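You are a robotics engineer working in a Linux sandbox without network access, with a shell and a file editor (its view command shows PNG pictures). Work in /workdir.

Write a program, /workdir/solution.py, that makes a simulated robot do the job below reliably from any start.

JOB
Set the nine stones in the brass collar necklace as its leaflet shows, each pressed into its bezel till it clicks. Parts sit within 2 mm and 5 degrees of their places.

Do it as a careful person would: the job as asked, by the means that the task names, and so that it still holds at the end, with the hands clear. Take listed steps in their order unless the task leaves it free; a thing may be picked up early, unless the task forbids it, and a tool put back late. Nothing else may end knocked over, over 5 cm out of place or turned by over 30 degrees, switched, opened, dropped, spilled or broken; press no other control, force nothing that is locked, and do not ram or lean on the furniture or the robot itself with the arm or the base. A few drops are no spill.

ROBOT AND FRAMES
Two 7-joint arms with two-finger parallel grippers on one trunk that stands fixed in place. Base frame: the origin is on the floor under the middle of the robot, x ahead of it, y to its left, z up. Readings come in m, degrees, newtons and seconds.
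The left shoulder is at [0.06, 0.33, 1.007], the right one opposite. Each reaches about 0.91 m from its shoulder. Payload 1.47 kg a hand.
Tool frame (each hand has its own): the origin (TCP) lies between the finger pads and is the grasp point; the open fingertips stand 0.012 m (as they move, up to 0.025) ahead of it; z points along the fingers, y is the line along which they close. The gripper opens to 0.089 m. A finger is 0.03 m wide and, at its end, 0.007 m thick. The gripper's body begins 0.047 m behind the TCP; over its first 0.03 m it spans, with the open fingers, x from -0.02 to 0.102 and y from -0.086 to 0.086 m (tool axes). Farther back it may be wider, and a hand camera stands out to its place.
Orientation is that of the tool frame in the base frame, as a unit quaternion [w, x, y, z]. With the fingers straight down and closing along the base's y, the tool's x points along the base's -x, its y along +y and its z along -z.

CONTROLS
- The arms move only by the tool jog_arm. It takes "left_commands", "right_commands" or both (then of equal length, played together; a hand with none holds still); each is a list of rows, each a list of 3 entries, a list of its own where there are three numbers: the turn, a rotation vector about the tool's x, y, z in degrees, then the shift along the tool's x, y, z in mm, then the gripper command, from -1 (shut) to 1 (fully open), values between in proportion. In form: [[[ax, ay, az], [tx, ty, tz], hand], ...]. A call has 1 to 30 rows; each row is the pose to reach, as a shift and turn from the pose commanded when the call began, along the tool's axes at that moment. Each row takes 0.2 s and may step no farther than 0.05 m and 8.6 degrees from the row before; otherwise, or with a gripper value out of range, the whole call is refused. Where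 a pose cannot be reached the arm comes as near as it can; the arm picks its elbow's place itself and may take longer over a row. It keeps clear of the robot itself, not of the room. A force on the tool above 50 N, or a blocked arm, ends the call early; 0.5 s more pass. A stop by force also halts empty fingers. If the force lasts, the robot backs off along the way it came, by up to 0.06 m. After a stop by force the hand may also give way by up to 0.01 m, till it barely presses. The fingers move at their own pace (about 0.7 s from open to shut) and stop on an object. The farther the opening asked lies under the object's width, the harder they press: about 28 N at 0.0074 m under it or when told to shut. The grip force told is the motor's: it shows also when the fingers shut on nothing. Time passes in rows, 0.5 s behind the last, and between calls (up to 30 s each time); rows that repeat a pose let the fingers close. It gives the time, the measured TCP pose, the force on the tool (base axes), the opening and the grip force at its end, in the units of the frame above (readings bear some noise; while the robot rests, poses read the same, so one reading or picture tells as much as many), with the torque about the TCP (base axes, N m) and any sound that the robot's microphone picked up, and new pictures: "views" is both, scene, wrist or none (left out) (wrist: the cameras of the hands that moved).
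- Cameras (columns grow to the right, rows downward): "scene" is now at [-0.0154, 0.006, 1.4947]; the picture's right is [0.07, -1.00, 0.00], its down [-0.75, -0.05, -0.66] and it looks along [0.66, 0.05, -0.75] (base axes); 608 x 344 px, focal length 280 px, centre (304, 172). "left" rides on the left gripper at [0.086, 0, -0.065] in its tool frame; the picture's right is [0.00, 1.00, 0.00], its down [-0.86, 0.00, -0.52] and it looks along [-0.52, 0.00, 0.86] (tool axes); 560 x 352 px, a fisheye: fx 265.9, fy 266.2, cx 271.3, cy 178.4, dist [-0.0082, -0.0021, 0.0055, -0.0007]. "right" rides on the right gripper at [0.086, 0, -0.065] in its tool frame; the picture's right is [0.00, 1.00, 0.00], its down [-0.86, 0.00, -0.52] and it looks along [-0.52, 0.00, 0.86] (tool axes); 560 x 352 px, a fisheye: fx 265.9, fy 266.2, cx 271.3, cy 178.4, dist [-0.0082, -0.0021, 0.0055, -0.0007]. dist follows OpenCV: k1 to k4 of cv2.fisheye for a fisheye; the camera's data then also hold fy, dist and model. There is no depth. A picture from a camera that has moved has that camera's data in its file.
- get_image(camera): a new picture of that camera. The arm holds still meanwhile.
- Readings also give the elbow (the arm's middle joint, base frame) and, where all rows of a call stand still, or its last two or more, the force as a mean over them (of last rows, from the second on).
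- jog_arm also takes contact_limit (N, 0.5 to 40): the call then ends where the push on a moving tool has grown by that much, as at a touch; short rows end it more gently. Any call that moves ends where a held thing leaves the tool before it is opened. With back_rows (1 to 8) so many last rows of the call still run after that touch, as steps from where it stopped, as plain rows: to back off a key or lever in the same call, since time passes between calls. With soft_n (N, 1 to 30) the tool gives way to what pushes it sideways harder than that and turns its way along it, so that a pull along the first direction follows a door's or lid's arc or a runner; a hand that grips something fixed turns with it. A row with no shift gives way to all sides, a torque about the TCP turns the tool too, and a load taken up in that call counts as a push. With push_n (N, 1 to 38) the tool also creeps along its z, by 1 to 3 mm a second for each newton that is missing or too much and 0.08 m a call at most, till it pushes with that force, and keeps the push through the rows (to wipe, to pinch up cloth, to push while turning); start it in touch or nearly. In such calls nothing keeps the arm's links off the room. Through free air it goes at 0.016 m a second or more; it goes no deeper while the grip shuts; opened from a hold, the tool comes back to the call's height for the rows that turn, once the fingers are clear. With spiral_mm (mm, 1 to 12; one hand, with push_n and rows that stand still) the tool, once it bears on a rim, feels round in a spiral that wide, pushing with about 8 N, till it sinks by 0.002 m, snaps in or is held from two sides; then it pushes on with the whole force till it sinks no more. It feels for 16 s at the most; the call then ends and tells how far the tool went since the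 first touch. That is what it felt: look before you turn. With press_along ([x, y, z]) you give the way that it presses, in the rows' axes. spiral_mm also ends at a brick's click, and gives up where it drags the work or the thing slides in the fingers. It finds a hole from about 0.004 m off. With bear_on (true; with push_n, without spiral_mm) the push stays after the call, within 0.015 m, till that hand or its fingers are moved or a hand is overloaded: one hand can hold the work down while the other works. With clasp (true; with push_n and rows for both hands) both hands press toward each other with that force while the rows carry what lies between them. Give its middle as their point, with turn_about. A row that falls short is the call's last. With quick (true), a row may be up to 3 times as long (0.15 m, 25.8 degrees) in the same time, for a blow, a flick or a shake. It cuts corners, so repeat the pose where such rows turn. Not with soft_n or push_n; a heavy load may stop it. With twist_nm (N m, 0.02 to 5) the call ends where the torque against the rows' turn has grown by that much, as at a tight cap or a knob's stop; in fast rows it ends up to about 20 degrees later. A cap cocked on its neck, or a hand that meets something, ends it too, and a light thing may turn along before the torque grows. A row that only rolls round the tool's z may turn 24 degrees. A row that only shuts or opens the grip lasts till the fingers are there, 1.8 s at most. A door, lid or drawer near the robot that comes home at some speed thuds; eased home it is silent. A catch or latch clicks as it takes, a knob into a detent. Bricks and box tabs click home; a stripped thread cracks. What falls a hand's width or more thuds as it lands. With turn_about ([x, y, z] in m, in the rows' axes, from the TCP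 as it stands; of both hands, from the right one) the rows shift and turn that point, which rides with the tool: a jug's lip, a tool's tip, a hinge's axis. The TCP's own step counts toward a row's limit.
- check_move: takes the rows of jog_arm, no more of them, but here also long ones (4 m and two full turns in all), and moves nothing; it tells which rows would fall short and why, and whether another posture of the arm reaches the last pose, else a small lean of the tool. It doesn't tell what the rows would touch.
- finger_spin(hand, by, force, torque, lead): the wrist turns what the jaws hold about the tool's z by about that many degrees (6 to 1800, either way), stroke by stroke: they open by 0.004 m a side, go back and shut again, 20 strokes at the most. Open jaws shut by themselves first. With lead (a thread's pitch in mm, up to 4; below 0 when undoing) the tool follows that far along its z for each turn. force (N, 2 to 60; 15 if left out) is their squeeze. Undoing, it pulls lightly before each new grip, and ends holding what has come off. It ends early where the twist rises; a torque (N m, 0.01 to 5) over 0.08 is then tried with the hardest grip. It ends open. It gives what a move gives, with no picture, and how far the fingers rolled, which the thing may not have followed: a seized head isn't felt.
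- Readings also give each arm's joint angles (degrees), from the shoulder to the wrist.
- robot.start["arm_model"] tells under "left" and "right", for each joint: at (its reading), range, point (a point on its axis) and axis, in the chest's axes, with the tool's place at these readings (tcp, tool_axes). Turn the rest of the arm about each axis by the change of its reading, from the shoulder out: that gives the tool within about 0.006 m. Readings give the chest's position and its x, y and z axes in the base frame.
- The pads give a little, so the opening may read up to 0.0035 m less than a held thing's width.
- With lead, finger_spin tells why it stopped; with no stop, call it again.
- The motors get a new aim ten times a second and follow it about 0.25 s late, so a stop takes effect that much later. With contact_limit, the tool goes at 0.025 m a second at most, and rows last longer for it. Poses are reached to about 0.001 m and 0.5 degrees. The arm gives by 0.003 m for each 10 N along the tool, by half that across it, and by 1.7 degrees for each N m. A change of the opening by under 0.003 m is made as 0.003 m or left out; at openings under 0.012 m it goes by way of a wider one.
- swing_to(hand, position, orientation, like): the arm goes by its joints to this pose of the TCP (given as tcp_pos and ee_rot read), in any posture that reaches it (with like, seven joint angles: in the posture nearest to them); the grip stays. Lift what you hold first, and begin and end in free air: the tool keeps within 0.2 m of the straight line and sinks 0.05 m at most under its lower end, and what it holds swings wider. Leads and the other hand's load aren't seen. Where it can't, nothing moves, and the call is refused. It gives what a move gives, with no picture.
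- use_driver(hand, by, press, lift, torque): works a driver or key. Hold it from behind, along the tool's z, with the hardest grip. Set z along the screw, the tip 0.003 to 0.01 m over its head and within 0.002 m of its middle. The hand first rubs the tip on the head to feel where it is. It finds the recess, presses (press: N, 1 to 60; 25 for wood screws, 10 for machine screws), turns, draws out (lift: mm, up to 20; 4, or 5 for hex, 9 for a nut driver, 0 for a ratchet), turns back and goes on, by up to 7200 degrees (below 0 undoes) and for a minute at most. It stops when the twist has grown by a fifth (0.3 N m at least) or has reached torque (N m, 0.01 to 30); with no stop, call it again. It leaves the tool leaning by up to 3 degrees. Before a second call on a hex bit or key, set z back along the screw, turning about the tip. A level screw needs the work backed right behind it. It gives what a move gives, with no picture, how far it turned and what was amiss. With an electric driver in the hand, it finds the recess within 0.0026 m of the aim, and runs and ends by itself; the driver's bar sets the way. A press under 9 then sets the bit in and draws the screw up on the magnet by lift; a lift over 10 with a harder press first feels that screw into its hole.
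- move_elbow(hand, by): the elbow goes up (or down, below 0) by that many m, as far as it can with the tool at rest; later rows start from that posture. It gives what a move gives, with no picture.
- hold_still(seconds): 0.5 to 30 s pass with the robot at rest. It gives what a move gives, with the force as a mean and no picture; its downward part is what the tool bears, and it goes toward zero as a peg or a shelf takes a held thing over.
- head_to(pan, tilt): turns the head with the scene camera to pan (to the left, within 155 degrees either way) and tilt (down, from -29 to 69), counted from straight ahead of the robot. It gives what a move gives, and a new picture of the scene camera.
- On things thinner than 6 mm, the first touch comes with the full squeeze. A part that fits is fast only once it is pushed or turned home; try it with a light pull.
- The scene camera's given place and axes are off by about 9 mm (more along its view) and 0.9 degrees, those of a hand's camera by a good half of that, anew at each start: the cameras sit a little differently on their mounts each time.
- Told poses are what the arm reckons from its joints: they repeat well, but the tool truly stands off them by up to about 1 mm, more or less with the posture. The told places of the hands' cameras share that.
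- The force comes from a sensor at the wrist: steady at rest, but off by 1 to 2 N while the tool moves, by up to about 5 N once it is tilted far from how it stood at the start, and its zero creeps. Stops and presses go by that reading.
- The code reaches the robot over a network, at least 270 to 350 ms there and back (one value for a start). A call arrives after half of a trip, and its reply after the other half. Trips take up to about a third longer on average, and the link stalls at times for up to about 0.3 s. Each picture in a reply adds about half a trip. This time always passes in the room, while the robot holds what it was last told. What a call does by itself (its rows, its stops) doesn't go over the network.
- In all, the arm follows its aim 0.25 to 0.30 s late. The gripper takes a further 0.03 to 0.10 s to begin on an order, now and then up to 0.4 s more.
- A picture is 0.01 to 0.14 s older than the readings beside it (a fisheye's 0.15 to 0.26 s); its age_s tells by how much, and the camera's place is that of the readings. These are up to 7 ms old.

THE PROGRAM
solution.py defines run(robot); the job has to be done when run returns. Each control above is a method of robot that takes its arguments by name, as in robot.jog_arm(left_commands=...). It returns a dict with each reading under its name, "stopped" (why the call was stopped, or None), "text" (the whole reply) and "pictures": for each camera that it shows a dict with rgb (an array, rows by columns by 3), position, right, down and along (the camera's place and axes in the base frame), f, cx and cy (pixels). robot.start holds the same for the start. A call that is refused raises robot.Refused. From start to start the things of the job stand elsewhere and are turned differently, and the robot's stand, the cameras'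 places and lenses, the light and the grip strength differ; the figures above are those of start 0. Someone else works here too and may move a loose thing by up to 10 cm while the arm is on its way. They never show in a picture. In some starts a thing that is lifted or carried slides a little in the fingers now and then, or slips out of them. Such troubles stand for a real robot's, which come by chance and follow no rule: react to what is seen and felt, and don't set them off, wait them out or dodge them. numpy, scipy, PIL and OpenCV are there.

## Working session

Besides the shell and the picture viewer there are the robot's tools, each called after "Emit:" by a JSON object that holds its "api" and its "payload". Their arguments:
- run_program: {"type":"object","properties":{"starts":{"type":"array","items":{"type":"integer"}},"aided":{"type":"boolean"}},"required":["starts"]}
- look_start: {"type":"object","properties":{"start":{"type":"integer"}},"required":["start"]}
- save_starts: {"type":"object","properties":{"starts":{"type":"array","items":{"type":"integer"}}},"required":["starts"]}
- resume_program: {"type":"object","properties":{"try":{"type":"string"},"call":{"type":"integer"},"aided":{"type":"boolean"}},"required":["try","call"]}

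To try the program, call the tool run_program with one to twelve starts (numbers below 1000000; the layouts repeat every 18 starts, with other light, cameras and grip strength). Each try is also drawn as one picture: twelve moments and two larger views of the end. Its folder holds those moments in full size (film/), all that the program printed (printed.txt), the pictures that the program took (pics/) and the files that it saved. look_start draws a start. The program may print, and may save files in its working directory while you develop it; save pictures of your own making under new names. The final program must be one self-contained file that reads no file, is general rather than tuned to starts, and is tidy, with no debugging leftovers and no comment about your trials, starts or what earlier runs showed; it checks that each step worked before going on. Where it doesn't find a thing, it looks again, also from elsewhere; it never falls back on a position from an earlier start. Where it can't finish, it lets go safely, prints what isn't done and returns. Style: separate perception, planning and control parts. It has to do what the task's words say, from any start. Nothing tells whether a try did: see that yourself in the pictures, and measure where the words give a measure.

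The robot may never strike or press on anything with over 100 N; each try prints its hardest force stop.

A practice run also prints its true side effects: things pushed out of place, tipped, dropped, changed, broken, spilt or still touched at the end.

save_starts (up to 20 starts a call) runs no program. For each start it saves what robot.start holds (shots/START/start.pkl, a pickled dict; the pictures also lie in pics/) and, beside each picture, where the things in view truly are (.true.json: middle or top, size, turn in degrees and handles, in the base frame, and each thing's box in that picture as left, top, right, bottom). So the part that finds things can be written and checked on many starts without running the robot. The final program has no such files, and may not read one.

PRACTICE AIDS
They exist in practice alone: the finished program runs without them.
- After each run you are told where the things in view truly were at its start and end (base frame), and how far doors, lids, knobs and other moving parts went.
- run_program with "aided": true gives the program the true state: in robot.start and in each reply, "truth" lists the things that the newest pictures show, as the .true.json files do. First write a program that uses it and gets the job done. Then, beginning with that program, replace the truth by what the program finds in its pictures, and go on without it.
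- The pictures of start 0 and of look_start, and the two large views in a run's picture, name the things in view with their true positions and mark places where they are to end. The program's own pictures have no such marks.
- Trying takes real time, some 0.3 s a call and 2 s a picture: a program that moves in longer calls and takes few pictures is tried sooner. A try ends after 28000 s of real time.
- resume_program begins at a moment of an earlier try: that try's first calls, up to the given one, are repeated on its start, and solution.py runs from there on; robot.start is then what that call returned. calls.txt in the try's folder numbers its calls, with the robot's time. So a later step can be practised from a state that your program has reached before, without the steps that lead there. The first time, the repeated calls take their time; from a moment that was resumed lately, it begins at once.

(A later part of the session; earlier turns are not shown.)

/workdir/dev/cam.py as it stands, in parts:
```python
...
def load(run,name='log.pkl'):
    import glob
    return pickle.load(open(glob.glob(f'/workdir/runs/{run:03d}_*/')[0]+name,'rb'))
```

```bash
cd /workdir; cat src/g_control.py src/d3_stone.py
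```

```text
# ======================================================================================
# Control
# ======================================================================================

TOUCH = 4.0                     # newtons
BRISK, GENTLE = 5 * MM, 1.3 * MM        # for each row of a move that may end in a touch
PRESS_FORCES = (5, 10, 16, 22, 28, 34, 40, 45, 47)
STIFFNESS = 1.7 / MM            # of the arm, downward (N/m)
SIDE_GIVE = 0.25 * MM           # of the arm, sideways (m/N)
SWING_Z = TABLE_Z + 0.18         # fingertips; from here up the arm may swing wide
TOUCHED = "as much as was asked"


class Trouble(Exception):
    """A step did not work; the job looks again and goes on from what it sees."""


class Arm:
    """One arm with its gripper and its camera."""

    def __init__(self, robot, side):
        self.robot, self.side = robot, side
        self.reply = robot.start
        self.aim = self.tool                # the pose that the arm is told to hold
        self.adrift = False                 # that pose is known only from a reading
        self.grip = 1.0
        self.mount = np.zeros(6)
        self.clicks = 0

    def read(self, name):
        return np.array(self.reply[f"{self.side}_{name}"], float)

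    @property
    def tool(self):
        w, x, y, z = self.read("ee_rot")
        return Pose(self.read("tcp_pos"), Rotation.from_quat([x, y, z, w]).as_matrix())

    @property
    def stance(self):
        return stance_of(self.tool)

    @property
    def opening(self):
        return float(self.read("opening"))

    @property
    def holding(self):
        return self.grip == -1.0 and self.opening > 9 * MM

    @property
    def parked(self):
        return np.linalg.norm(self.stance.tip - parking(self.side).tip) < 0.02

    @property
    def twisted(self):
        """The upper arm has rolled so far that it takes a wide swing to undo."""
        return abs(self.read("joint angles")[2]) > 75

    def call(self, control, **arguments):
        """One call that moves the arm; gives the reason if it was stopped."""
        try:
            self.reply = control(**arguments)
        except self.robot.Refused as refusal:
            raise Trouble(f"a move was refused: {refusal}") from refusal
        self.clicks += any(line.startswith("heard") and ("snap" in line or "click" in line)
                           for line in self.reply["text"].splitlines())
        return self.reply["stopped"]

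    def jog(self, poses, **options):
        rows = [[Rotation.from_matrix(self.aim.axes.T @ pose.axes).as_rotvec(degrees=True).tolist(),
                 (self.aim.local(pose.origin) / MM).tolist(), self.grip] for pose in poses]
        stopped = self.call(self.robot.jog_arm, **{f"{self.side}_commands": rows}, **options)
        if stopped and TOUCHED in stopped:
            self.aim = poses[-1].shifted(UP * (self.tool.origin - poses[-1].origin))
        elif stopped or "out of reach" in self.reply["text"]:
            self.aim, self.adrift = self.tool, True
        else:
            self.aim = poses[-1]
        return stopped

    def follow(self, stances):
        poses = [stance.tool for stance in stances + stances[-1:]]
        for first in range(0, len(poses), 25):
            stopped = self.jog(poses[first:first + 25])
            if stopped:
                raise Trouble(stopped)
        self.confirm(stances[-1])

    def stands_at(self, stance):
        return np.linalg.norm(self.stance.tip - stance.tip) < 6 * MM and abs(self.tool.axes - stance.axes).max() < 0.05

    def confirm(self, stance):
        """In free air: see that the hand has come there, and count the next move from where it reads."""
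        if not self.stands_at(stance):
            self.jog([self.aim] * 6)
        if not self.stands_at(stance):
            self.aim, self.adrift = self.tool, True
            raise Trouble(f"the {self.side} arm fell short")
        self.aim = Pose(self.tool.origin, self.aim.axes)

    def beside(self, goal):
        """The goal with its yaw counted the short way round from the present one."""
        yaw = stance_of(self.aim).yaw
        return Stance(goal.tip, yaw + wrap(goal.yaw - yaw), goal.lean)

    def move(self, goal):
        self.follow(between(stance_of(self.aim), self.beside(goal), 20 * MM))

    def rise(self, z):
        if stance_of(self.aim).tip[2] < z - 2 * MM:
            self.move(stance_of(self.aim).at_least(z))

    def straighten(self):
        """In free air: bring the elbow, which wanders off as the hand turns, back up, and fix the aim anew."""
        if abs(self.read("joint angles")[2]) > 30:
            self.adrift |= bool(self.call(self.robot.move_elbow, hand=self.side, by=0.3))
        joints = self.read("joint angles")
        if abs(joints[2]) > 30 and (not self.twisted or self.stance.tip[2] > SWING_Z):
            joints[:3] = wrap(joints[0] + joints[2]), joints[1] * np.cos(np.radians(joints[2])), 0.0
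        elif not self.adrift:
            return
        x, y, z, w = Rotation.from_matrix(self.aim.axes).as_quat().tolist()
        with suppress(Trouble):
            self.adrift = bool(self.call(self.robot.swing_to, hand=self.side, position=self.aim.origin.tolist(),
                                         orientation=[w, x, y, z], like=joints.tolist()))
        if self.adrift:
            self.aim = self.tool

    def travel(self, goal, travel_z, obstacles):
        start = stance_of(self.aim)
        goal = unwound(self.side, start, self.read("joint angles")[6], goal)
        self.follow(route(self.side, start, goal, travel_z, self.opening, obstacles))

    def feel(self, goal, pace):
        """Get in line with the goal, then go straight down or up to it; says whether a touch ended the move."""
        goal = self.beside(goal)
        for _ in range(4):
            start, before = stance_of(self.aim), self.tool.origin
            height = start.tip[2] - goal.tip[2]
            in_line = goal.shifted(UP * height)
            stances = between(start, in_line) + between(in_line, goal, max(pace, abs(height) / 24))
            stopped = self.jog([stance.tool for stance in stances + [goal]], contact_limit=TOUCH)
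            if not stopped:
                self.confirm(goal)
                return False
            if TOUCHED not in stopped:
                raise Trouble(stopped)
            if np.linalg.norm(self.tool.origin - before) < 0.8 * MM:
                break
        return True

    def touch_down(self, stance, above=7 * MM, below=7 * MM):
        """Come down on something that is expected at this stance; gives the height of the touch over it, or None."""
        if self.feel(stance.shifted(UP * above), BRISK) or self.feel(stance.shifted(-UP * below), GENTLE):
            return self.stance.tip[2] - stance.tip[2]
        return None

    def set_opening(self, opening):
        """An opening of 0 shuts the fingers with their full force."""
        grip = float(np.clip(2 * opening / FULL_OPENING - 1, -1, 1))
        if grip != self.grip:
            self.grip = grip
            self.jog([self.aim] * 3)

    def press(self):
        """Push straight down from a touch, harder step by step, till it clicks; then ease off."""
        clicks, start, rest, force = self.clicks, self.aim, self.read("ft_force"), np.zeros(3)
        slack = self.aim.origin - self.tool.origin
        for goal in PRESS_FORCES:
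            stretch = self.aim.origin - self.tool.origin - slack + SIDE_GIVE * force * [1, 1, 0]
            if force[2] > 0.45 * goal:
                stretch *= goal / force[2]
            else:
                stretch -= UP * (goal - force[2]) / STIFFNESS
            step = self.tool.origin + slack + stretch - self.aim.origin
            step *= min(1.0, 6 * MM / np.linalg.norm(step))
            if self.jog([self.aim.shifted(step * part) for part in (0.33, 0.67, 1, 1, 1)]):
                return
            force = self.read("ft_force") - rest
            if self.clicks > clicks:
                break
        self.jog([start, start.shifted(UP * 5 * MM)])

    def fingers(self):
        """The corners of the boxes that hold the fingers, in the base frame."""
        return self.tool.place(box_corners(hand_boxes(self.opening)[4:]))

    def look(self):
        return View(self.robot.get_image(camera=self.side)["pictures"][self.side], self.mount)


# ---------------------------------------------------------------------------- the pose of a stone

def edge_inset(kind, normals):
    """How far inside its true outline a stone's edge shows: most where its glossy wall mirrors the table."""
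    slope = np.degrees(np.arcsin(np.clip(normals[..., 2], -1, 1)))
    if kind.name in ("white", "red"):
        return np.full_like(slope, 0.2 * MM if kind.name == "white" else 0.3 * MM)
    return np.interp(slope, (-40, -30, -20, -10, 0, 10, 40), (0.2, 0.4, 1.0, 1.2, 0.5, 0.35, 0.3)) * MM


def planes_through(view, pixels, outward):
    """Normals of the planes through the camera that touch an outline at these pixels."""
    normals = unit(np.cross(view.rays(pixels + outward[:, ::-1] * [-1, 1]), view.rays(pixels)))
    return normals * np.sign((normals * view.rays(pixels + outward)).sum(1))[:, None]


def stone_layers(view, kind):
    """The picture as Lab colours, with a fourth layer that is high on stones of this kind."""
    tone = tones(view.rgb)
    measure = {"green": -1.5 * tone[..., 0], "white": 0.7 * tone[..., 2]}.get(kind.name, tone[..., 0])
    return np.dstack([cv2.cvtColor(view.rgb / 255, cv2.COLOR_RGB2Lab), measure]).astype(np.float32)


def edge_strength(view, kind, pixels):
    """Along rows of pixels that lead outward from a stone: how much each looks like its edge, 0 to 1."""
    if kind not in view.layers:
        view.layers[kind] = stone_layers(view, kind)
    values = view.sample(pixels, view.layers[kind])
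    slope = ndimage.gaussian_filter1d(values[..., :3], 3.5, axis=1, order=1) / PROFILE_STEP
    sharp = np.linalg.norm(slope * [1.0 if kind.name == "white" else 0.5, 1.0, 1.0], axis=-1)
    fall = -ndimage.gaussian_filter1d(values[..., 3], 5.0, axis=1, order=1) / PROFILE_STEP
    least = 0.3 if kind.name == "white" else 0.0
    return sharp / (sharp + 8.0) * np.clip(fall / 0.05, least, 1.0), sharp


def trace_outline(view, kind, place):
    """The closed line round a place that follows the stone's edge best, as pixels."""
    centre = view.project(place)
    scale = view.focal[0] / np.linalg.norm(place - view.camera.origin)
    longest = np.linalg.norm(kind.points, axis=1).max()
    angles = np.radians(np.arange(0, 360, 6))
    outward = np.c_[np.cos(angles), np.sin(angles)]
    for slack in (6 * MM, 3 * MM):
        radii = np.arange(max(7 * MM - slack, 2 * MM) * scale, (longest + slack) * scale * 1.1, PROFILE_STEP)
        pixels = centre + outward[:, None] * radii[:, None]
        gain = edge_strength(view, kind, pixels)[0] * view.shows(pixels)
        bend = 0.15 * (np.log(radii[:, None] / radii) / (angles[1] - angles[0])) ** 2
        total, came_from = np.zeros(len(radii)), []
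        for row in np.vstack([gain] * 3):
            options = total - bend
            came_from.append(options.argmax(1))
            total = options.max(1) + row
        path = [total.argmax()]
        for back in came_from[:0:-1]:
            path.append(back[path[-1]])
        line = centre + outward * radii[path[::-1][len(angles):2 * len(angles)], None]
        centre = 0.5 * (line.min(0) + line.max(0))
    return line


def touching_planes(view, line):
    """Outward normals of planes through the camera that touch the traced outline."""
    angles = np.radians(np.arange(0, 360, 12))
    outward = np.c_[np.cos(angles), np.sin(angles)]
    return planes_through(view, line[(outward @ line.T).argmax(1)], outward)


def attitudes(kind):
    """Turns that cover every way in which a stone can lie."""
    spins = np.arange(0, kind.symmetry or 1, 15.0)
    turns = [(side, tilt, spin - side) for tilt in (0, 12, 22, 33, 50, 70, 90, 110, 135, 158, 180)
             for side in np.linspace(0, 360, 1 + round(20 * np.sin(np.radians(tilt)) ** 0.5), endpoint=False)
             for spin in spins]
    return Rotation.from_euler("ZYZ", turns, degrees=True).as_matrix()


def rough_poses(views, kind, place):
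    """For each way of lying (flat, tilted, on its side, upside down) the poses that fit the outlines best."""
    planes = [touching_planes(view, trace_outline(view, kind, place)) for view in views]
    normals = np.vstack(planes)
    limits = np.concatenate([n @ view.camera.origin for view, n in zip(views, planes)])
    turns = attitudes(kind)
    targets = limits - np.array([kind.extent(normals @ turn) for turn in turns]) + edge_inset(kind, normals @ turns)
    weights = np.ones_like(targets)
    for _ in range(4):
        weighted = normals * weights[..., None]
        origins = np.linalg.solve(weighted.transpose(0, 2, 1) @ normals,
                                  (weighted * targets[..., None]).sum(1)[..., None])[..., 0]
        misfit = (origins @ normals.T - targets) / (0.6 * MM)
        weights = 1 / (1 + misfit ** 2)
    cost = np.log1p(misfit ** 2).mean(1)
    tilts = np.degrees(np.arccos(np.clip(turns[:, 2, 2], -1, 1)))
    chosen = []
    for low, high, count in ((-1, 5, 1), (5, 45, 3), (45, 120, 1), (120, 181, 2)):
        options = np.flatnonzero((tilts > low) & (tilts <= high))
        chosen += list(options[np.argsort(cost[options])[:count]])
    return [Pose(origins[i], turns[i]) for i in chosen if cost[i] < cost.min() + 0.7]


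def silhouette(view, kind, pose, count=56):
    """Points of the stone, in its own frame, evenly round its outline in the picture; their pixels and normals."""
    pixels = view.project(pose.place(kind.points))
    hull = cv2.convexHull(pixels.astype(np.float32), returnPoints=False)[:, 0]
    hull = np.append(hull, hull[0])
    run = np.append(0, np.linalg.norm(np.diff(pixels[hull], axis=0), axis=1).cumsum())

    def at(values, shift=0.0):
        marks = ((np.arange(count) + shift) / count % 1) * run[-1]
        return np.stack([np.interp(marks, run, column) for column in values[hull].T], 1)

    normals = unit(at(pixels, 0.5) - at(pixels, -0.5))[:, ::-1] * [1, -1]
    return at(kind.points), at(pixels), normals


def stone_edges(view, kind, pose, reach, shift=0.0):
    """Where the picture has the stone's edge near its outline, and the share of the outline that shows."""
    points, pixels, normals = silhouette(view, kind, pose)
    inset = edge_inset(kind, planes_through(view, pixels, normals) @ pose.axes) * view.focal[0] \
        / np.linalg.norm(pose.origin - view.camera.origin)
    pixels = pixels + shift - inset[:, None] * normals
    offsets = np.arange(-reach - 3, reach + 3.01, PROFILE_STEP)
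    strength, sharp = edge_strength(view, kind, pixels[:, None] + normals[:, None] * offsets[:, None])
    crest = sharp >= ndimage.maximum_filter1d(sharp, 3, axis=1)
    rating = strength * crest * np.exp(-0.5 * (offsets / reach) ** 2) * (abs(offsets) <= reach)
    index = rating.argmax(1)
    around = np.clip(index[:, None] + [-1, 0, 1], 0, len(offsets) - 1)
    offset = offsets[index] + peaks(np.take_along_axis(sharp, around, 1), np.array([0.0, 0.0, 0.0]))[0]
    shown = view.shows(pixels)
    good = shown & (rating.max(1) > 0.05)
    return (points[good], (pixels + normals * (offset + inset)[:, None])[good], normals[good]), shown.sum()


def fit_stone(views, kind, guess, sigma, reaches=(3, 2, 1.5), wobble=0.5):
    """The stone's pose by its edges, and the share of its outlines that agrees with it.

    sigma bounds the change (shift and turn, base axes); each picture may lie `wobble` pixels off.
    """
    count = len(views)
    sigma = np.concatenate([sigma, [0.3], [wobble] * 2 * count])
    total, agreement = np.zeros(len(sigma)), 0.0
    for reach in reaches:
        shifts = total[7:].reshape(-1, 2)
        found = [stone_edges(view, kind, guess.nudged(total), reach, shift) for view, shift in zip(views, shifts)]

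        def misfit(x):
            x = total + x
            pose = guess.nudged(x)
            return np.concatenate([edge_misfit(view, pose, edges, x[6]) + edges[2] @ shift
                                   for view, (edges, _), shift in zip(views, found, x[7:].reshape(-1, 2))])

        if sum(len(edges[0]) for edges, _ in found) < 8 * count:
            return guess, 0.0
        step, _ = robust_fit(misfit, [1e-5] * 3 + [1e-3] * 3 + [0.1] * (1 + 2 * count), -total, sigma, max(0.4, reach / 4))
        agreement = np.exp(-(misfit(step) / 0.6) ** 2).sum() / sum(shown for _, shown in found)
        total = total + step
    return guess.nudged(total), agreement


FREE = np.array([3 * MM] * 3 + [0.2] * 3)
LYING_FLAT = np.array([3 * MM, 3 * MM, 0.4 * MM, 1e-4, 1e-4, 0.2])
LEAST_AGREEMENT = 0.45


def locate_stone(views, kind, place, collar):
    """The stone near a place, or None.

    From above, a stone on its dome has nearly the outline of one propped on an edge.
    Only on the open pad, where nothing can prop it, are the two told apart.
    """
    on_pad = on_open_pad(collar, place)
    levels = resting_levels(collar, place)

    def gap(pose):
        return min((Stone(kind, pose).lowest - level for level in levels), key=abs)

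    def merit(fit):
        pose, agreement = fit
        return agreement - 0.04 * min((gap(pose) / MM) ** 2, 4) - 0.2 * (on_pad and 12 < pose.tilt < 50)

    fits = [fit_stone(views, kind, guess, FREE, (3, 2, 1.5, 1.5))
            for guess in rough_poses(views, kind, place) if on_pad or guess.tilt < 120]
    pose, agreement = max(fits, key=merit, default=(None, 0.0))
    if agreement < LEAST_AGREEMENT:
        return None
    if pose.tilt < 9:
        level = Pose(pose.origin, rot_z(pose.yaw))
        if abs(gap(level)) < 1.8 * MM:
            level, level_agreement = fit_stone(views, kind, level.shifted(-gap(level) * UP), LYING_FLAT)
            if level_agreement > agreement - 0.08:
                return Stone(kind, Pose(level.origin, rot_z(level.yaw)), flat=True)
    return Stone(kind, pose)


def check_stone(view, stone):
    """The stone's pose anew from one picture, at its known height and tilt, or None if it is not there."""
    sigma = np.array([2 * MM, 2 * MM, 0.1 * MM, 1e-3, 1e-3, 0.08 if stone.kind.symmetry else 1e-3])
    fits = [fit_stone([view], stone.kind, stone.pose, sigma, reaches, wobble=0.02)
            for reaches in ((3, 2, 1.5), (6, 4, 2, 1.5))]
    pose, agreement = max(fits, key=lambda fit: fit[1])
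    return pose if agreement > 0.7 * LEAST_AGREEMENT else None
```

```bash
cd /workdir; ls runs | tail -30; ls runs/017_start7 runs/017_start7/film; python3 - <<'EOF'
import pickle,glob
p=sorted(glob.glob('shots/*/start.pkl'))
print(p)
s=pickle.load(open(p[0],'rb'))
for k,v in s['arm_model']['left'].items(): print(k,v)
EOF
cat dev/sol.py dev/ed.py dev/ctx.sh
```

```text
013_start0
013_start1
013_start14
013_start16
013_start2
013_start4
014_start4
015_start0
015_start10
015_start11
015_start12
015_start14
015_start2
015_start3
015_start5
015_start6
015_start7
015_start8
015_start9
016_start0
017_start1
017_start11
017_start13
017_start14
017_start15
017_start16
017_start17
017_start3
017_start4
017_start7
runs/017_start7:
calls.txt
film
film.png
log.pkl
pics
printed.txt
solution.py
trace.txt

runs/017_start7/film:
00_0s.png
01_45s.png
02_119s.png
03_190s.png
04_305s.png
05_473s.png
06_726s.png
07_899s.png
08_1112s.png
09_1376s.png
10_1880s.png
11_2111s.png
['shots/0/start.pkl', 'shots/1/start.pkl', 'shots/10/start.pkl', 'shots/11/start.pkl', 'shots/12/start.pkl', 'shots/13/start.pkl', 'shots/14/start.pkl', 'shots/15/start.pkl', 'shots/16/start.pkl', 'shots/17/start.pkl', 'shots/2/start.pkl', 'shots/3/start.pkl', 'shots/4/start.pkl', 'shots/5/start.pkl', 'shots/6/start.pkl', 'shots/7/start.pkl', 'shots/8/start.pkl', 'shots/9/start.pkl']
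at [-54.51, -15.43, 7.72, 119.8, 2.14, 75.52, 132.42]
range [[-175.0, 175.0], [-116.0, 118.0], [-175.0, 175.0], [-3.0, 181.0], [-175.0, 175.0], [-95.0, 178.0], [-175.0, 175.0]]
point [[0.06, 0.33, 0.0], [0.06, 0.33, 0.0], [0.0147, 0.2665, 0.2824], [0.0496, 0.3033, 0.2963], [0.2884, 0.5605, 0.2856], [0.2884, 0.5605, 0.2856], [0.3397, 0.6165, 0.1885]]
axis [[0.0, 0.0, -1.0], [-0.8142, 0.5806, 0.0], [0.1545, 0.2167, -0.9639], [-0.7316, 0.6808, 0.0357], [-0.653, -0.7149, 0.2502], [-0.7384, 0.6743, -0.0005], [-0.0002, 0.0005, 1.0]]
slides [False, False, False, False, False, False, False]
tcp [0.3397, 0.6165, 0.0387]
tool_axes [[-1.0, -0.0004, -0.0002], [-0.0004, 1.0, -0.0005], [0.0002, -0.0005, -1.0]]
import glob
exec(''.join(open(f).read() for f in sorted(glob.glob('/workdir/src/[a-f]*.py'))), globals())
from cam import mosaic, crop, load
import pickle
np.set_printoptions(precision=2,suppress=True,linewidth=170)
def sub(path, old, new):
    s=open(path).read()
    assert s.count(old)==1, (path, old[:60], s.count(old))
    open(path,'w').write(s.replace(old,new))
def between(path, start, end, new):
    s=open(path).read(); i=s.index(start); j=s.index(end,i)
    open(path,'w').write(s[:i]+new+s[j:])
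g='/workdir/src/g_control.py'; h='/workdir/src/h_job.py'; f='/workdir/src/f_grasp.py'; e='/workdir/src/e_plan.py'; t='/workdir/dev/trace.py'
#!/bin/sh
# ctx.sh run pattern before [max]
grep -B$3 -m${4:-9} "TROUBLE.*$2" /workdir/runs/$1/trace.txt | sed -e 's/np.float64//g; s/array//g; s/stopped in row [0-9]* ([a-z]* hand): //; s/; the commanded pose is now the measured one//; s/\[.contact_limit.\]/CL/; s/  */ /g' | cut -c1-${W:-170}
```

```bash
cd /workdir; grep -n "Carry(\|TROUBLE\|= examine" runs/017_start14/trace.txt | sed -e 's/np.float64//g; s/  */ /g' | cut -c1-200 | head -120
```

```text
18:[51 91] = examine Stone(purple P([520.3 321.4 753.4] y-245.0 t0.0) flat=True low 745.9)
19:[51 91] = plan Carry(0.0 left S([520.3 321.4 749.7] y-155.0 l0.0) -> S([604.5 177.2 775.4] y-109.9 l0.0) bezel)
20:[51 91] > pick (Stone(purple P([520.3 321.4 753.4] y-245.0 t0.0) flat=True low 745.9), Carry(0.0 left S([520.3 321.4 749.7] y-155.0 l0.0) -> S([604.5 177.2 775.4] y-109.9 l0.0) bezel))
49:[87 162] = examine Stone(pink P([ 530.9 -194.1 747.6] y-6.4 t0.0) flat=True low 740.1)
50:[87 162] = plan Carry(2.2 right S([ 534.7 -202.9 748. ] y113.6 l18.0) -> S([648.2 158.8 779.2] y-154.8 l18.0) bezel)
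51:[87 162] > pick (Stone(pink P([ 530.9 -194.1 747.6] y-6.4 t0.0) flat=True low 740.1), Carry(2.2 right S([ 534.7 -202.9 748. ] y113.6 l18.0) -> S([648.2 158.8 779.2] y-154.8 l18.0) bezel))
81:[125 243] = examine Stone(pink P([525.7 407.7 753.3] y5.1 t0.0) flat=True low 745.8)
82:[125 243] = plan Carry(0.0 left S([525.7 407.7 749.8] y-99.9 l0.0) -> S([564.2 183.1 775.9] y145.2 l0.0) bezel)
83:[125 243] > pick (Stone(pink P([525.7 407.7 753.3] y5.1 t0.0) flat=True low 745.8), Carry(0.0 left S([525.7 407.7 749.8] y-99.9 l0.0) -> S([564.2 183.1 775.9] y145.2 l0.0) bezel))
110:[159 315] = examine Stone(green P([ 523.8 -130.8 750.8] y-197.2 t22.3) flat=False low 740.7)
111:[159 315] = plan Carry(1.9 right S([ 521.9 -129.9 746.8] y152.8 l0.0) -> S([582.4 107.1 775. ] y-30.0 l-18.0) pad)
112:[159 315] > pick (Stone(green P([ 523.8 -130.8 750.8] y-197.2 t22.3) flat=False low 740.7), Carry(1.9 right S([ 521.9 -129.9 746.8] y152.8 l0.0) -> S([582.4 107.1 775. ] y-30.0 l-18.0) pad))
131:[185 372] = examine Stone(green P([579.9 108.9 777.3] y-17.2 t178.5) flat=False low 769.8)
132:[185 372] = plan Carry(40.0 left S([579.6 108. 775.3] y72.8 l0.0) -> S([579.2 107.8 775.7] y45.0 l0.0) pad)
133:[185 372] > pick (Stone(green P([579.9 108.9 777.3] y-17.2 t178.5) flat=False low 769.8), Carry(40.0 left S([579.6 108. 775.3] y72.8 l0.0) -> S([579.2 107.8 775.7] y45.0 l0.0) pad))
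149:[206 414] = examine Stone(green P([580.3 108.6 777.3] y-47.0 t171.3) flat=False low 769.7)
150:[206 414] = plan Carry(10.4 left S([583.1 105.7 777.3] y133.0 l-24.0) -> S([580.3 109.4 783.4] y-120.0 l54.0) pad)
151:[206 414] > pick (Stone(green P([580.3 108.6 777.3] y-47.0 t171.3) flat=False low 769.7), Carry(10.4 left S([583.1 105.7 777.3] y133.0 l-24.0) -> S([580.3 109.4 783.4] y-120.0 l54.0) pad))
168:[228 461] = examine Stone(green P([575. 105. 778.8] y57.0 t92.6) flat=False low 769.6)
169:[228 461] = plan Carry(5.8 left S([571.8 100. 773.3] y57.0 l-6.0) -> S([587.8 110.4 783.6] y-165.0 l54.0) pad)
170:[228 461] > pick (Stone(green P([575. 105. 778.8] y57.0 t92.6) flat=False low 769.6), Carry(5.8 left S([571.8 100. 773.3] y57.0 l-6.0) -> S([587.8 110.4 783.6] y-165.0 l54.0) pad))
187:[251 510] !! TROUBLE the left arm fell short
193:[255 520] !! TROUBLE the left arm fell short
197:[257 523] !! TROUBLE the left arm fell short
202:[262 538] !! TROUBLE the left arm fell short
214:[278 566] = examine Stone(green P([572.4 106.2 777.7] y26.0 t160.6) flat=False low 769.9)
215:[278 566] = plan Carry(7.1 left S([576.8 108.5 774.1] y-154.0 l-12.0) -> S([582.6 113.4 782.4] y-120.0 l54.0) pad)
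216:[278 566] > pick (Stone(green P([572.4 106.2 777.7] y26.0 t160.6) flat=False low 769.9), Carry(7.1 left S([576.8 108.5 774.1] y-154.0 l-12.0) -> S([582.6 113.4 782.4] y-120.0 l54.0) pad))
232:[301 616] = examine Stone(green P([622.3 407.5 753.4] y-218.3 t0.0) flat=True low 745.9)
233:[301 616] = plan Carry(0.2 left S([628.5 415.4 751.2] y-128.3 l6.0) -> S([525.1 163.6 776.7] y70.1 l6.0) bezel)
234:[301 616] > pick (Stone(green P([622.3 407.5 753.4] y-218.3 t0.0) flat=True low 745.9), Carry(0.2 left S([628.5 415.4 751.2] y-128.3 l6.0) -> S([525.1 163.6 776.7] y70.1 l6.0) bezel))
271:[348 712] = examine Stone(green P([578.8 107.7 778.5] y57.5 t91.0) flat=False low 769.4)
272:[348 712] = plan Carry(5.3 left S([582. 112.8 773. ] y-122.5 l-6.0) -> S([548.8 108.3 783.2] y-165.0 l54.0) pad)
273:[348 712] > pick (Stone(green P([578.8 107.7 778.5] y57.5 t91.0) flat=False low 769.4), Carry(5.3 left S([582. 112.8 773. ] y-122.5 l-6.0) -> S([548.8 108.3 783.2] y-165.0 l54.0) pad))
289:[369 755] = examine Stone(green P([536.5 105.4 777.3] y6.1 t0.0) flat=True low 769.8)
290:[369 755] = plan Carry(0.2 left S([537.5 95.5 775.1] y96.1 l6.0) -> S([656.6 115.1 776.8] y70.1 l6.0) bezel)
291:[369 755] > pick (Stone(green P([536.5 105.4 777.3] y6.1 t0.0) flat=True low 769.8), Carry(0.2 left S([537.5 95.5 775.1] y96.1 l6.0) -> S([656.6 115.1 776.8] y70.1 l6.0) bezel))
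321:[405 829] = examine Stone(white P([708.9 -86. 751.3] y-2.2 t29.8) flat=False low 739.6)
322:[405 829] = plan Carry(1.2 right S([709.8 -82.3 746.9] y-102.2 l0.0) -> S([583.8 104.8 776.3] y135.0 l24.0) pad)
323:[405 829] > pick (Stone(white P([708.9 -86. 751.3] y-2.2 t29.8) flat=False low 739.6), Carry(1.2 right S([709.8 -82.3 746.9] y-102.2 l0.0) -> S([583.8 104.8 776.3] y135.0 l24.0) pad))
339:[429 881] = examine Stone(white P([638.9 311.5 753.3] y-9.3 t0.0) flat=True low 745.8)
340:[429 881] = plan Carry(0.0 left S([638.9 311.5 749.7] y65.7 l0.0) -> S([500.2 151.5 776. ] y40.2 l0.0) bezel)
341:[429 881] > pick (Stone(white P([638.9 311.5 753.3] y-9.3 t0.0) flat=True low 745.8), Carry(0.0 left S([638.9 311.5 749.7] y65.7 l0.0) -> S([500.2 151.5 776. ] y40.2 l0.0) bezel))
375:[472 962] = examine Stone(white P([580.6 109.1 777.7] y-1.1 t0.0) flat=True low 770.2)
376:[472 962] = plan Carry(0.0 left S([580.6 109.1 774.1] y43.9 l0.0) -> S([668.9 90.5 775.9] y100.2 l0.0) bezel)
377:[472 962] > pick (Stone(white P([580.6 109.1 777.7] y-1.1 t0.0) flat=True low 770.2), Carry(0.0 left S([580.6 109.1 774.1] y43.9 l0.0) -> S([668.9 90.5 775.9] y100.2 l0.0) bezel))
405:[506 1030] = examine Stone(red P([729.7 327.2 751.1] y1.2 t27.1) flat=False low 740.0)
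406:[506 1030] = plan Carry(2.8 left S([726.2 325.7 747. ] y21.2 l0.0) -> S([580.5 102.7 776.7] y90.0 l24.0) pad)
407:[506 1030] > pick (Stone(red P([729.7 327.2 751.1] y1.2 t27.1) flat=False low 740.0), Carry(2.8 left S([726.2 325.7 747. ] y21.2 l0.0) -> S([580.5 102.7 776.7] y90.0 l24.0) pad))
424:[532 1092] = examine Stone(red P([ 667.3 -123.8 753.4] y82.8 t0.0) flat=True low 745.9)
425:[532 1092] = plan Carry(1.5 right S([ 667.3 -123.8 749.9] y82.8 l0.0) -> S([481.1 121.5 775.7] y-109.8 l0.0) bezel)
426:[532 1092] > pick (Stone(red P([ 667.3 -123.8 753.4] y82.8 t0.0) flat=True low 745.9), Carry(1.5 right S([ 667.3 -123.8 749.9] y82.8 l0.0) -> S([481.1 121.5 775.7] y-109.8 l0.0) bezel))
466:[584 1198] = examine Stone(red P([582.2 104.9 777.1] y-22.4 t178.4) flat=False low 769.6)
467:[584 1198] = plan Carry(40.0 left S([583.1 104.5 775.1] y157.6 l0.0) -> S([578.9 108.2 775.6] y45.0 l0.0) pad)
468:[584 1198] > pick (Stone(red P([582.2 104.9 777.1] y-22.4 t178.4) flat=False low 769.6), Carry(40.0 left S([583.1 104.5 775.1] y157.6 l0.0) -> S([578.9 108.2 775.6] y45.0 l0.0) pad))
491:[616 1260] = examine Stone(red P([579.5 108.6 777.1] y-44.3 t179.2) flat=False low 769.6)
492:[616 1260] = plan Carry(40.0 left S([578.8 107.9 775.1] y45.7 l0.0) -> S([579.4 108.1 775.7] y45.0 l0.0) pad)
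493:[616 1260] > pick (Stone(red P([579.5 108.6 777.1] y-44.3 t179.2) flat=False low 769.6), Carry(40.0 left S([578.8 107.9 775.1] y45.7 l0.0) -> S([579.4 108.1 775.7] y45.0 l0.0) pad))
515:[648 1322] = examine Stone(red P([579.9 107.9 777.1] y-43.9 t178.9) flat=False low 769.6)
516:[648 1322] = plan Carry(40.0 left S([580.6 107.3 775.1] y136.1 l0.0) -> S([578.9 108. 775.7] y45.0 l0.0) pad)
517:[648 1322] > pick (Stone(red P([579.9 107.9 777.1] y-43.9 t178.9) flat=False low 769.6), Carry(40.0 left S([580.6 107.3 775.1] y136.1 l0.0) -> S([578.9 108. 775.7] y45.0 l0.0) pad))
538:[678 1382] = examine Stone(red P([579.7 108.7 777. ] y-223.8 t178.3) flat=False low 769.5)
539:[678 1382] = plan Carry(40.0 left S([580.5 109.5 775. ] y-133.8 l0.0) -> S([579.1 108. 775.4] y45.0 l0.0) pad)
540:[678 1382] > pick (Stone(red P([579.7 108.7 777. ] y-223.8 t178.3) flat=False low 769.5), Carry(40.0 left S([580.5 109.5 775. ] y-133.8 l0.0) -> S([579.1 108. 775.4] y45.0 l0.0) pad))
561:[708 1441] = examine Stone(red P([579.9 108.2 777.4] y-225.5 t177.4) flat=False low 769.9)
562:[708 1441] = plan Carry(40.0 left S([580.5 107.5 775.4] y134.5 l0.0) -> S([579.7 108.1 776.1] y45.0 l0.0) pad)
563:[708 1441] > pick (Stone(red P([579.9 108.2 777.4] y-225.5 t177.4) flat=False low 769.9), Carry(40.0 left S([580.5 107.5 775.4] y134.5 l0.0) -> S([579.7 108.1 776.1] y45.0 l0.0) pad))
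586:[740 1501] = examine Stone(red P([581.3 107.7 777.3] y-45.5 t177.4) flat=False low 769.8)
587:[740 1501] = plan Carry(40.0 left S([581.9 107. 775.3] y134.5 l0.0) -> S([579.5 107.8 775.6] y45.0 l0.0) pad)
588:[740 1501] > pick (Stone(red P([581.3 107.7 777.3] y-45.5 t177.4) flat=False low 769.8), Carry(40.0 left S([581.9 107. 775.3] y134.5 l0.0) -> S([579.5 107.8 775.6] y45.0 l0.0) pad))
595:[748 1518] !! TROUBLE stopped in row 6 (left hand): the held thing left the tool; the commanded pose is now the measured one
610:[774 1567] = examine Stone(red P([581.2 109.4 777.2] y-72.8 t177.5) flat=False low 769.7)
611:[774 1567] = plan Carry(40.0 left S([581.6 108.6 775.2] y107.2 l0.0) -> S([579.5 108. 775.9] y45.0 l0.0) pad)
612:[774 1567] > pick (Stone(red P([581.2 109.4 777.2] y-72.8 t177.5) flat=False low 769.7), Carry(40.0 left S([581.6 108.6 775.2] y107.2 l0.0) -> S([579.5 108. 775.9] y45.0 l0.0) pad))
636:[814 1646] = examine Stone(red P([581.5 108.2 776.9] y-44.8 t179.8) flat=False low 769.4)
637:[814 1646] = plan Carry(40.0 left S([580.8 107.5 774.9] y45.2 l0.0) -> S([579.3 107.9 775.4] y45.0 l0.0) pad)
638:[814 1646] > pick (Stone(red P([581.5 108.2 776.9] y-44.8 t179.8) flat=False low 769.4), Carry(40.0 left S([580.8 107.5 774.9] y45.2 l0.0) -> S([579.3 107.9 775.4] y45.0 l0.0) pad))
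664:[857 1738] = examine Stone(red P([579.6 106.8 777.3] y-45.0 t179.9) flat=False low 769.8)
665:[857 1738] = plan Carry(40.0 left S([578.9 106.1 775.3] y45.0 l0.0) -> S([540.8 105.7 775.8] y45.0 l0.0) pad)
666:[857 1738] > pick (Stone(red P([579.6 106.8 777.3] y-45.0 t179.9) flat=False low 769.8), Carry(40.0 left S([578.9 106.1 775.3] y45.0 l0.0) -> S([540.8 105.7 775.8] y45.0 l0.0) pad))
684:[881 1790] = examine Stone(red P([541.8 104.8 777.1] y-224.1 t178.3) flat=False low 769.6)
685:[881 1790] = plan Carry(40.0 left S([542.5 105.6 775.1] y-134.1 l0.0) -> S([578.9 107.9 775.5] y45.0 l0.0) pad)
686:[881 1790] > pick (Stone(red P([541.8 104.8 777.1] y-224.1 t178.3) flat=False low 769.6), Carry(40.0 left S([542.5 105.6 775.1] y-134.1 l0.0) -> S([578.9 107.9 775.5] y45.0 l0.0) pad))
693:[889 1810] !! TROUBLE stopped in row 17 (left hand): the held thing left the tool; the commanded pose is now the measured one
706:[908 1846] = examine Stone(red P([566.7 106.3 777.2] y-69.2 t178.9) flat=False low 769.7)
707:[908 1846] = plan Carry(40.0 left S([567.6 106.6 775.2] y-159.2 l0.0) -> S([578.8 107.6 775.7] y45.0 l0.0) pad)
708:[908 1846] > pick (Stone(red P([566.7 106.3 777.2] y-69.2 t178.9) flat=False low 769.7), Carry(40.0 left S([567.6 106.6 775.2] y-159.2 l0.0) -> S([578.8 107.6 775.7] y45.0 l0.0) pad))
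732:[943 1919] !! TROUBLE the right arm fell short
751:[978 1983] = examine Stone(red P([579. 107.8 776.9] y-44.7 t178.4) flat=False low 769.4)
752:[978 1983] = plan Carry(40.0 left S([578.4 107.1 774.9] y45.3 l0.0) -> S([579.5 108.2 775.8] y45.0 l0.0) pad)
753:[978 1983] > pick (Stone(red P([579. 107.8 776.9] y-44.7 t178.4) flat=False low 769.4), Carry(40.0 left S([578.4 107.1 774.9] y45.3 l0.0) -> S([579.5 108.2 775.8] y45.0 l0.0) pad))
784:[1029 2082] = examine Stone(red P([579.4 107.7 777.3] y-225.2 t179.3) flat=False low 769.8)
785:[1029 2082] = plan Carry(40.0 left S([580.1 108.4 775.3] y-135.2 l0.0) -> S([579.3 107.5 775.7] y45.0 l0.0) pad)
786:[1029 2082] > pick (Stone(red P([579.4 107.7 777.3] y-225.2 t179.3) flat=False low 769.8), Carry(40.0 left S([580.1 108.4 775.3] y-135.2 l0.0) -> S([579.3 107.5 775.7] y45.0 l0.0) pad))
816:[1079 2182] = examine Stone(red P([580.4 106.7 777.1] y-44.8 t178.6) flat=False low 769.6)
817:[1079 2182] = plan Carry(40.0 left S([579.7 106. 775.1] y45.2 l0.0) -> S([579. 107.6 775.6] y45.0 l0.0) pad)
818:[1079 2182] > pick (Stone(red P([580.4 106.7 777.1] y-44.8 t178.6) flat=False low 769.6), Carry(40.0 left S([579.7 106. 775.1] y45.2 l0.0) -> S([579. 107.6 775.6] y45.0 l0.0) pad))
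847:[1129 2282] = examine Stone(red P([579.5 107. 776.9] y-44.5 t179.5) flat=False low 769.4)
848:[1129 2282] = plan Carry(40.0 left S([578.8 106.3 774.9] y45.5 l0.0) -> S([540.9 105.7 775.6] y45.0 l0.0) pad)
849:[1129 2282] > pick (Stone(red P([579.5 107. 776.9] y-44.5 t179.5) flat=False low 769.4), Carry(40.0 left S([578.8 106.3 774.9] y45.5 l0.0) -> S([540.9 105.7 775.6] y45.0 l0.0) pad))
```

View /workdir/runs/017_start14/film.png

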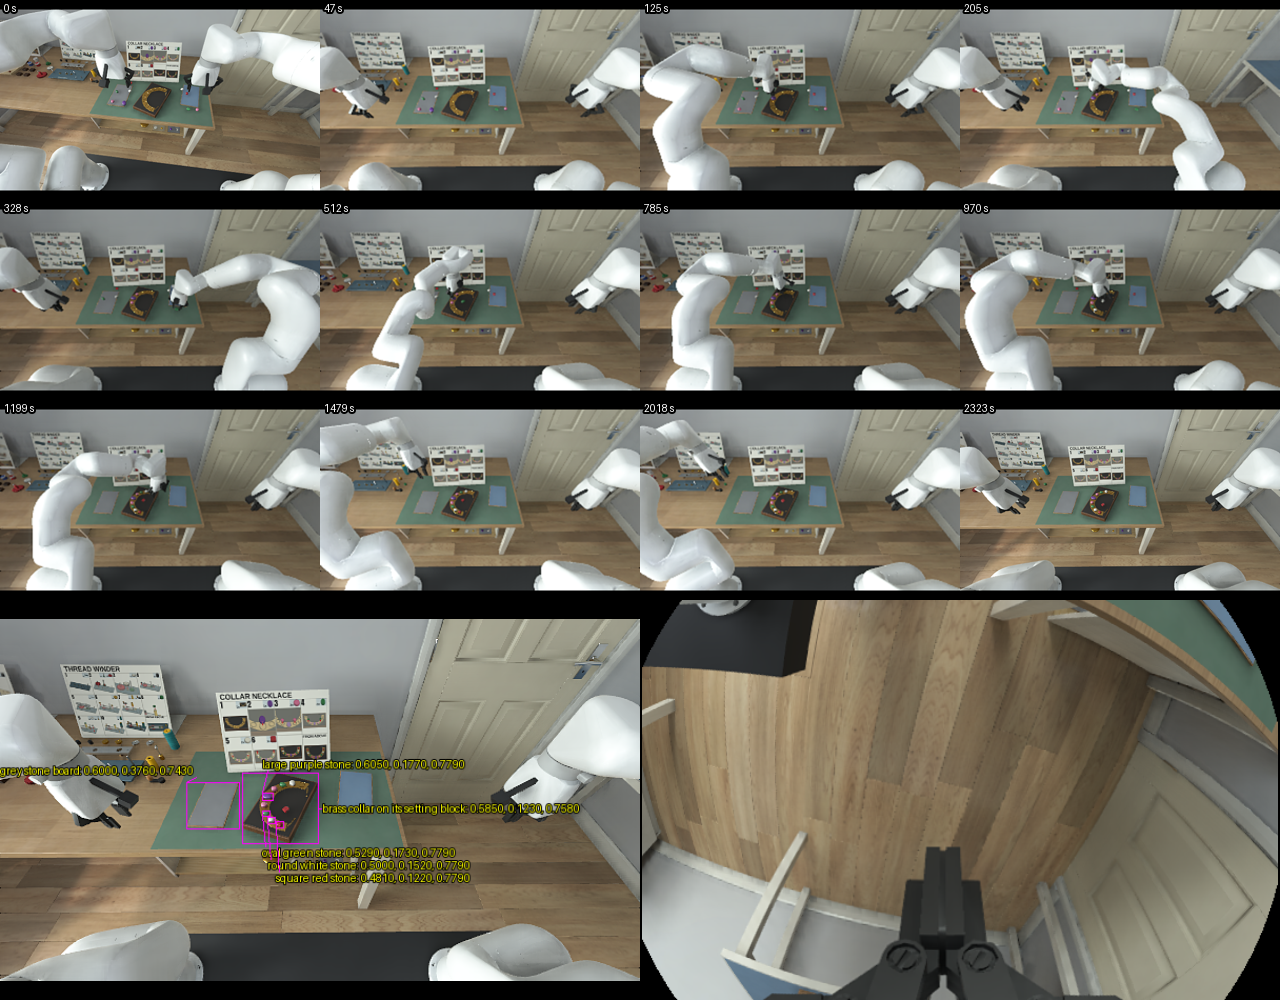

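```bash
cd /workdir; grep -h "locate pic" runs/017_start14/trace.txt | sed -e 's/np.float64//g; s/  */ /g' | cut -c1-200 | head -18; python3 - <<'EOF'
import json,glob
for s in range(18):
    T={}
    out=[]
    for f in sorted(glob.glob(f'shots/{s}/pics/*scene*.true.json')):
        d=json.load(open(f)); d=d if isinstance(d,list) else d.get('things',d)
        for t in d:
            if t['name'].endswith('stone'): out.append((t['name'].split()[1],t.get('tilt'),t['centre'][2]))
            if 'collar' in t['name'] and 'block' in t['name']: c=(t['centre'],t['yaw'])
    print(s,c,[o for o in out if o[1] and o[1]>3], len(out))
EOF
```

```text
[51 91] locate pic 20 [(3, 0.75), (2, 0.74), (3, 0.75), (3, 0.76), (47, 0.49), (0, 0.72)] TRUE ([0.521, 0.322, 0.753], -65.0, 0)
[87 162] locate pic 26 [(2, 0.84), (2, 0.84), (3, 0.83), (2, 0.85), (56, 0.59), (0, 0.84)] TRUE ([0.531, -0.194, 0.747], 111.0, 0)
[125 243] locate pic 32 [(4, 0.77), (5, 0.76), (5, 0.74), (4, 0.75), (63, 0.53), (0, 0.76)] TRUE ([0.526, 0.408, 0.753], -28.0, 0)
[159 315] locate pic 38 [(19, 0.62), (20, 0.62), (20, 0.62), (22, 0.62), (66, 0.41)] TRUE ([0.525, -0.131, 0.747], -17.0, 159)
[185 372] locate pic 43 [(2, 0.69), (2, 0.7), (2, 0.69), (2, 0.69), (56, 0.36), (179, 0.68), (175, 0.67)] TRUE ([0.58, 0.109, 0.777], 160.0, 180)
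[206 414] locate pic 48 [(8, 0.68), (10, 0.67), (10, 0.67), (10, 0.67), (67, 0.51), (171, 0.71), (171, 0.71)] TRUE ([0.581, 0.109, 0.777], 132.0, 180)
[228 461] locate pic 53 [(17, 0.46), (18, 0.47), (21, 0.54), (19, 0.46), (93, 0.6), (158, 0.48), (164, 0.49)] TRUE ([0.577, 0.108, 0.779], -31.0, 90)
[278 566] locate pic 64 [(22, 0.68), (20, 0.67), (20, 0.66), (21, 0.66), (40, 0.55), (161, 0.7), (161, 0.7)] TRUE ([0.573, 0.106, 0.777], 28.0, 159)
[301 616] locate pic 69 [(2, 0.7), (2, 0.71), (2, 0.71), (2, 0.71), (70, 0.51), (0, 0.69)] TRUE ([0.622, 0.408, 0.753], 140.0, 0)
[348 712] locate pic 79 [(12, 0.54), (17, 0.54), (17, 0.54), (17, 0.52), (91, 0.78), (159, 0.55), (167, 0.57)] TRUE ([0.579, 0.108, 0.779], 147.0, 90)
[369 755] locate pic 84 [(3, 0.74), (3, 0.73), (3, 0.74), (3, 0.74), (77, 0.56), (178, 0.67), (178, 0.67), (0, 0.73)] TRUE ([0.537, 0.106, 0.777], -175.0, 0)
[405 829] locate pic 90 [(13, 0.6), (30, 0.91), (30, 0.9), (30, 0.9), (30, 0.9)] TRUE ([0.709, -0.086, 0.751], 70.0, 29)
[429 881] locate pic 95 [(1, 0.86), (2, 0.87), (2, 0.86), (2, 0.86), (51, 0.43), (0, 0.86)] TRUE ([0.639, 0.312, 0.753], -76.0, 0)
[472 962] locate pic 105 [(1, 0.79), (1, 0.81), (1, 0.81), (1, 0.8), (49, 0.63), (178, 0.77), (130, 0.61), (0, 0.8)] TRUE ([0.581, 0.11, 0.777], -54.0, 0)
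[506 1030] locate pic 111 [(23, 0.65), (27, 0.73), (26, 0.72), (27, 0.73), (60, 0.55)] TRUE ([0.731, 0.328, 0.747], -3.0, 160)
[532 1092] locate pic 116 [(0, 0.86), (1, 0.87), (1, 0.86), (0, 0.87), (62, 0.51), (0, 0.87)] TRUE ([0.667, -0.124, 0.753], 83.0, 0)
[584 1198] locate pic 126 [(0, 0.83), (0, 0.83), (0, 0.83), (0, 0.83), (59, 0.48), (178, 0.85), (178, 0.85)] TRUE ([0.583, 0.105, 0.777], 68.0, 180)
[616 1260] locate pic 135 [(1, 0.77), (1, 0.77), (1, 0.77), (1, 0.77), (65, 0.53), (179, 0.81), (179, 0.82)] TRUE ([0.58, 0.109, 0.777], -45.0, 180)
0 ([0.645, 0.011, 0.758], 2.0) [('red', 31, 0.752), ('purple', 19, 0.751), ('pink', 32, 0.752), ('red', 23, 0.751)] 9
1 ([0.569, -0.043, 0.758], -86.0) [('pink', 23, 0.751)] 9
2 ([0.589, 0.018, 0.758], -92.0) [('red', 19, 0.75), ('purple', 17, 0.751)] 9
3 ([0.472, 0.094, 0.758], 25.0) [('white', 25, 0.751)] 9
4 ([0.467, -0.075, 0.758], -148.0) [('red', 22, 0.75), ('pink', 25, 0.751), ('purple', 16, 0.751)] 9
5 ([0.533, -0.002, 0.758], -12.0) [('red', 23, 0.75)] 9
6 ([0.591, -0.077, 0.758], 65.0) [('white', 32, 0.752), ('green', 21, 0.751), ('white', 21, 0.751)] 9
7 ([0.581, 0.009, 0.758], 164.0) [('green', 23, 0.751)] 9
8 ([0.531, -0.034, 0.758], 79.0) [('pink', 21, 0.75)] 9
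9 ([0.577, 0.126, 0.758], -88.0) [('red', 23, 0.751), ('white', 20, 0.75), ('pink', 21, 0.75), ('pink', 35, 0.752)] 9
10 ([0.546, -0.025, 0.758], 105.0) [('green', 24, 0.75), ('pink', 21, 0.75)] 9
11 ([0.488, -0.03, 0.758], -94.0) [('pink', 21, 0.75), ('pink', 21, 0.75), ('red', 25, 0.751)] 9
12 ([0.536, 0.07, 0.758], -167.0) [('green', 18, 0.751), ('purple', 23, 0.753)] 9
13 ([0.569, -0.086, 0.758], -98.0) [('pink', 24, 0.751), ('white', 32, 0.752), ('red', 25, 0.75)] 9
14 ([0.585, 0.123, 0.758], 160.0) [('red', 160, 0.747), ('white', 29, 0.751), ('green', 159, 0.747)] 9
15 ([0.58, -0.081, 0.758], 96.0) [('pink', 25, 0.751), ('green', 19, 0.751)] 9
16 ([0.519, -0.076, 0.758], -96.0) [('red', 26, 0.751), ('green', 159, 0.747), ('green', 21, 0.751), ('white', 28, 0.751)] 9
17 ([0.63, -0.074, 0.758], 1.0) [('green', 25, 0.751), ('white', 24, 0.751)] 9
```

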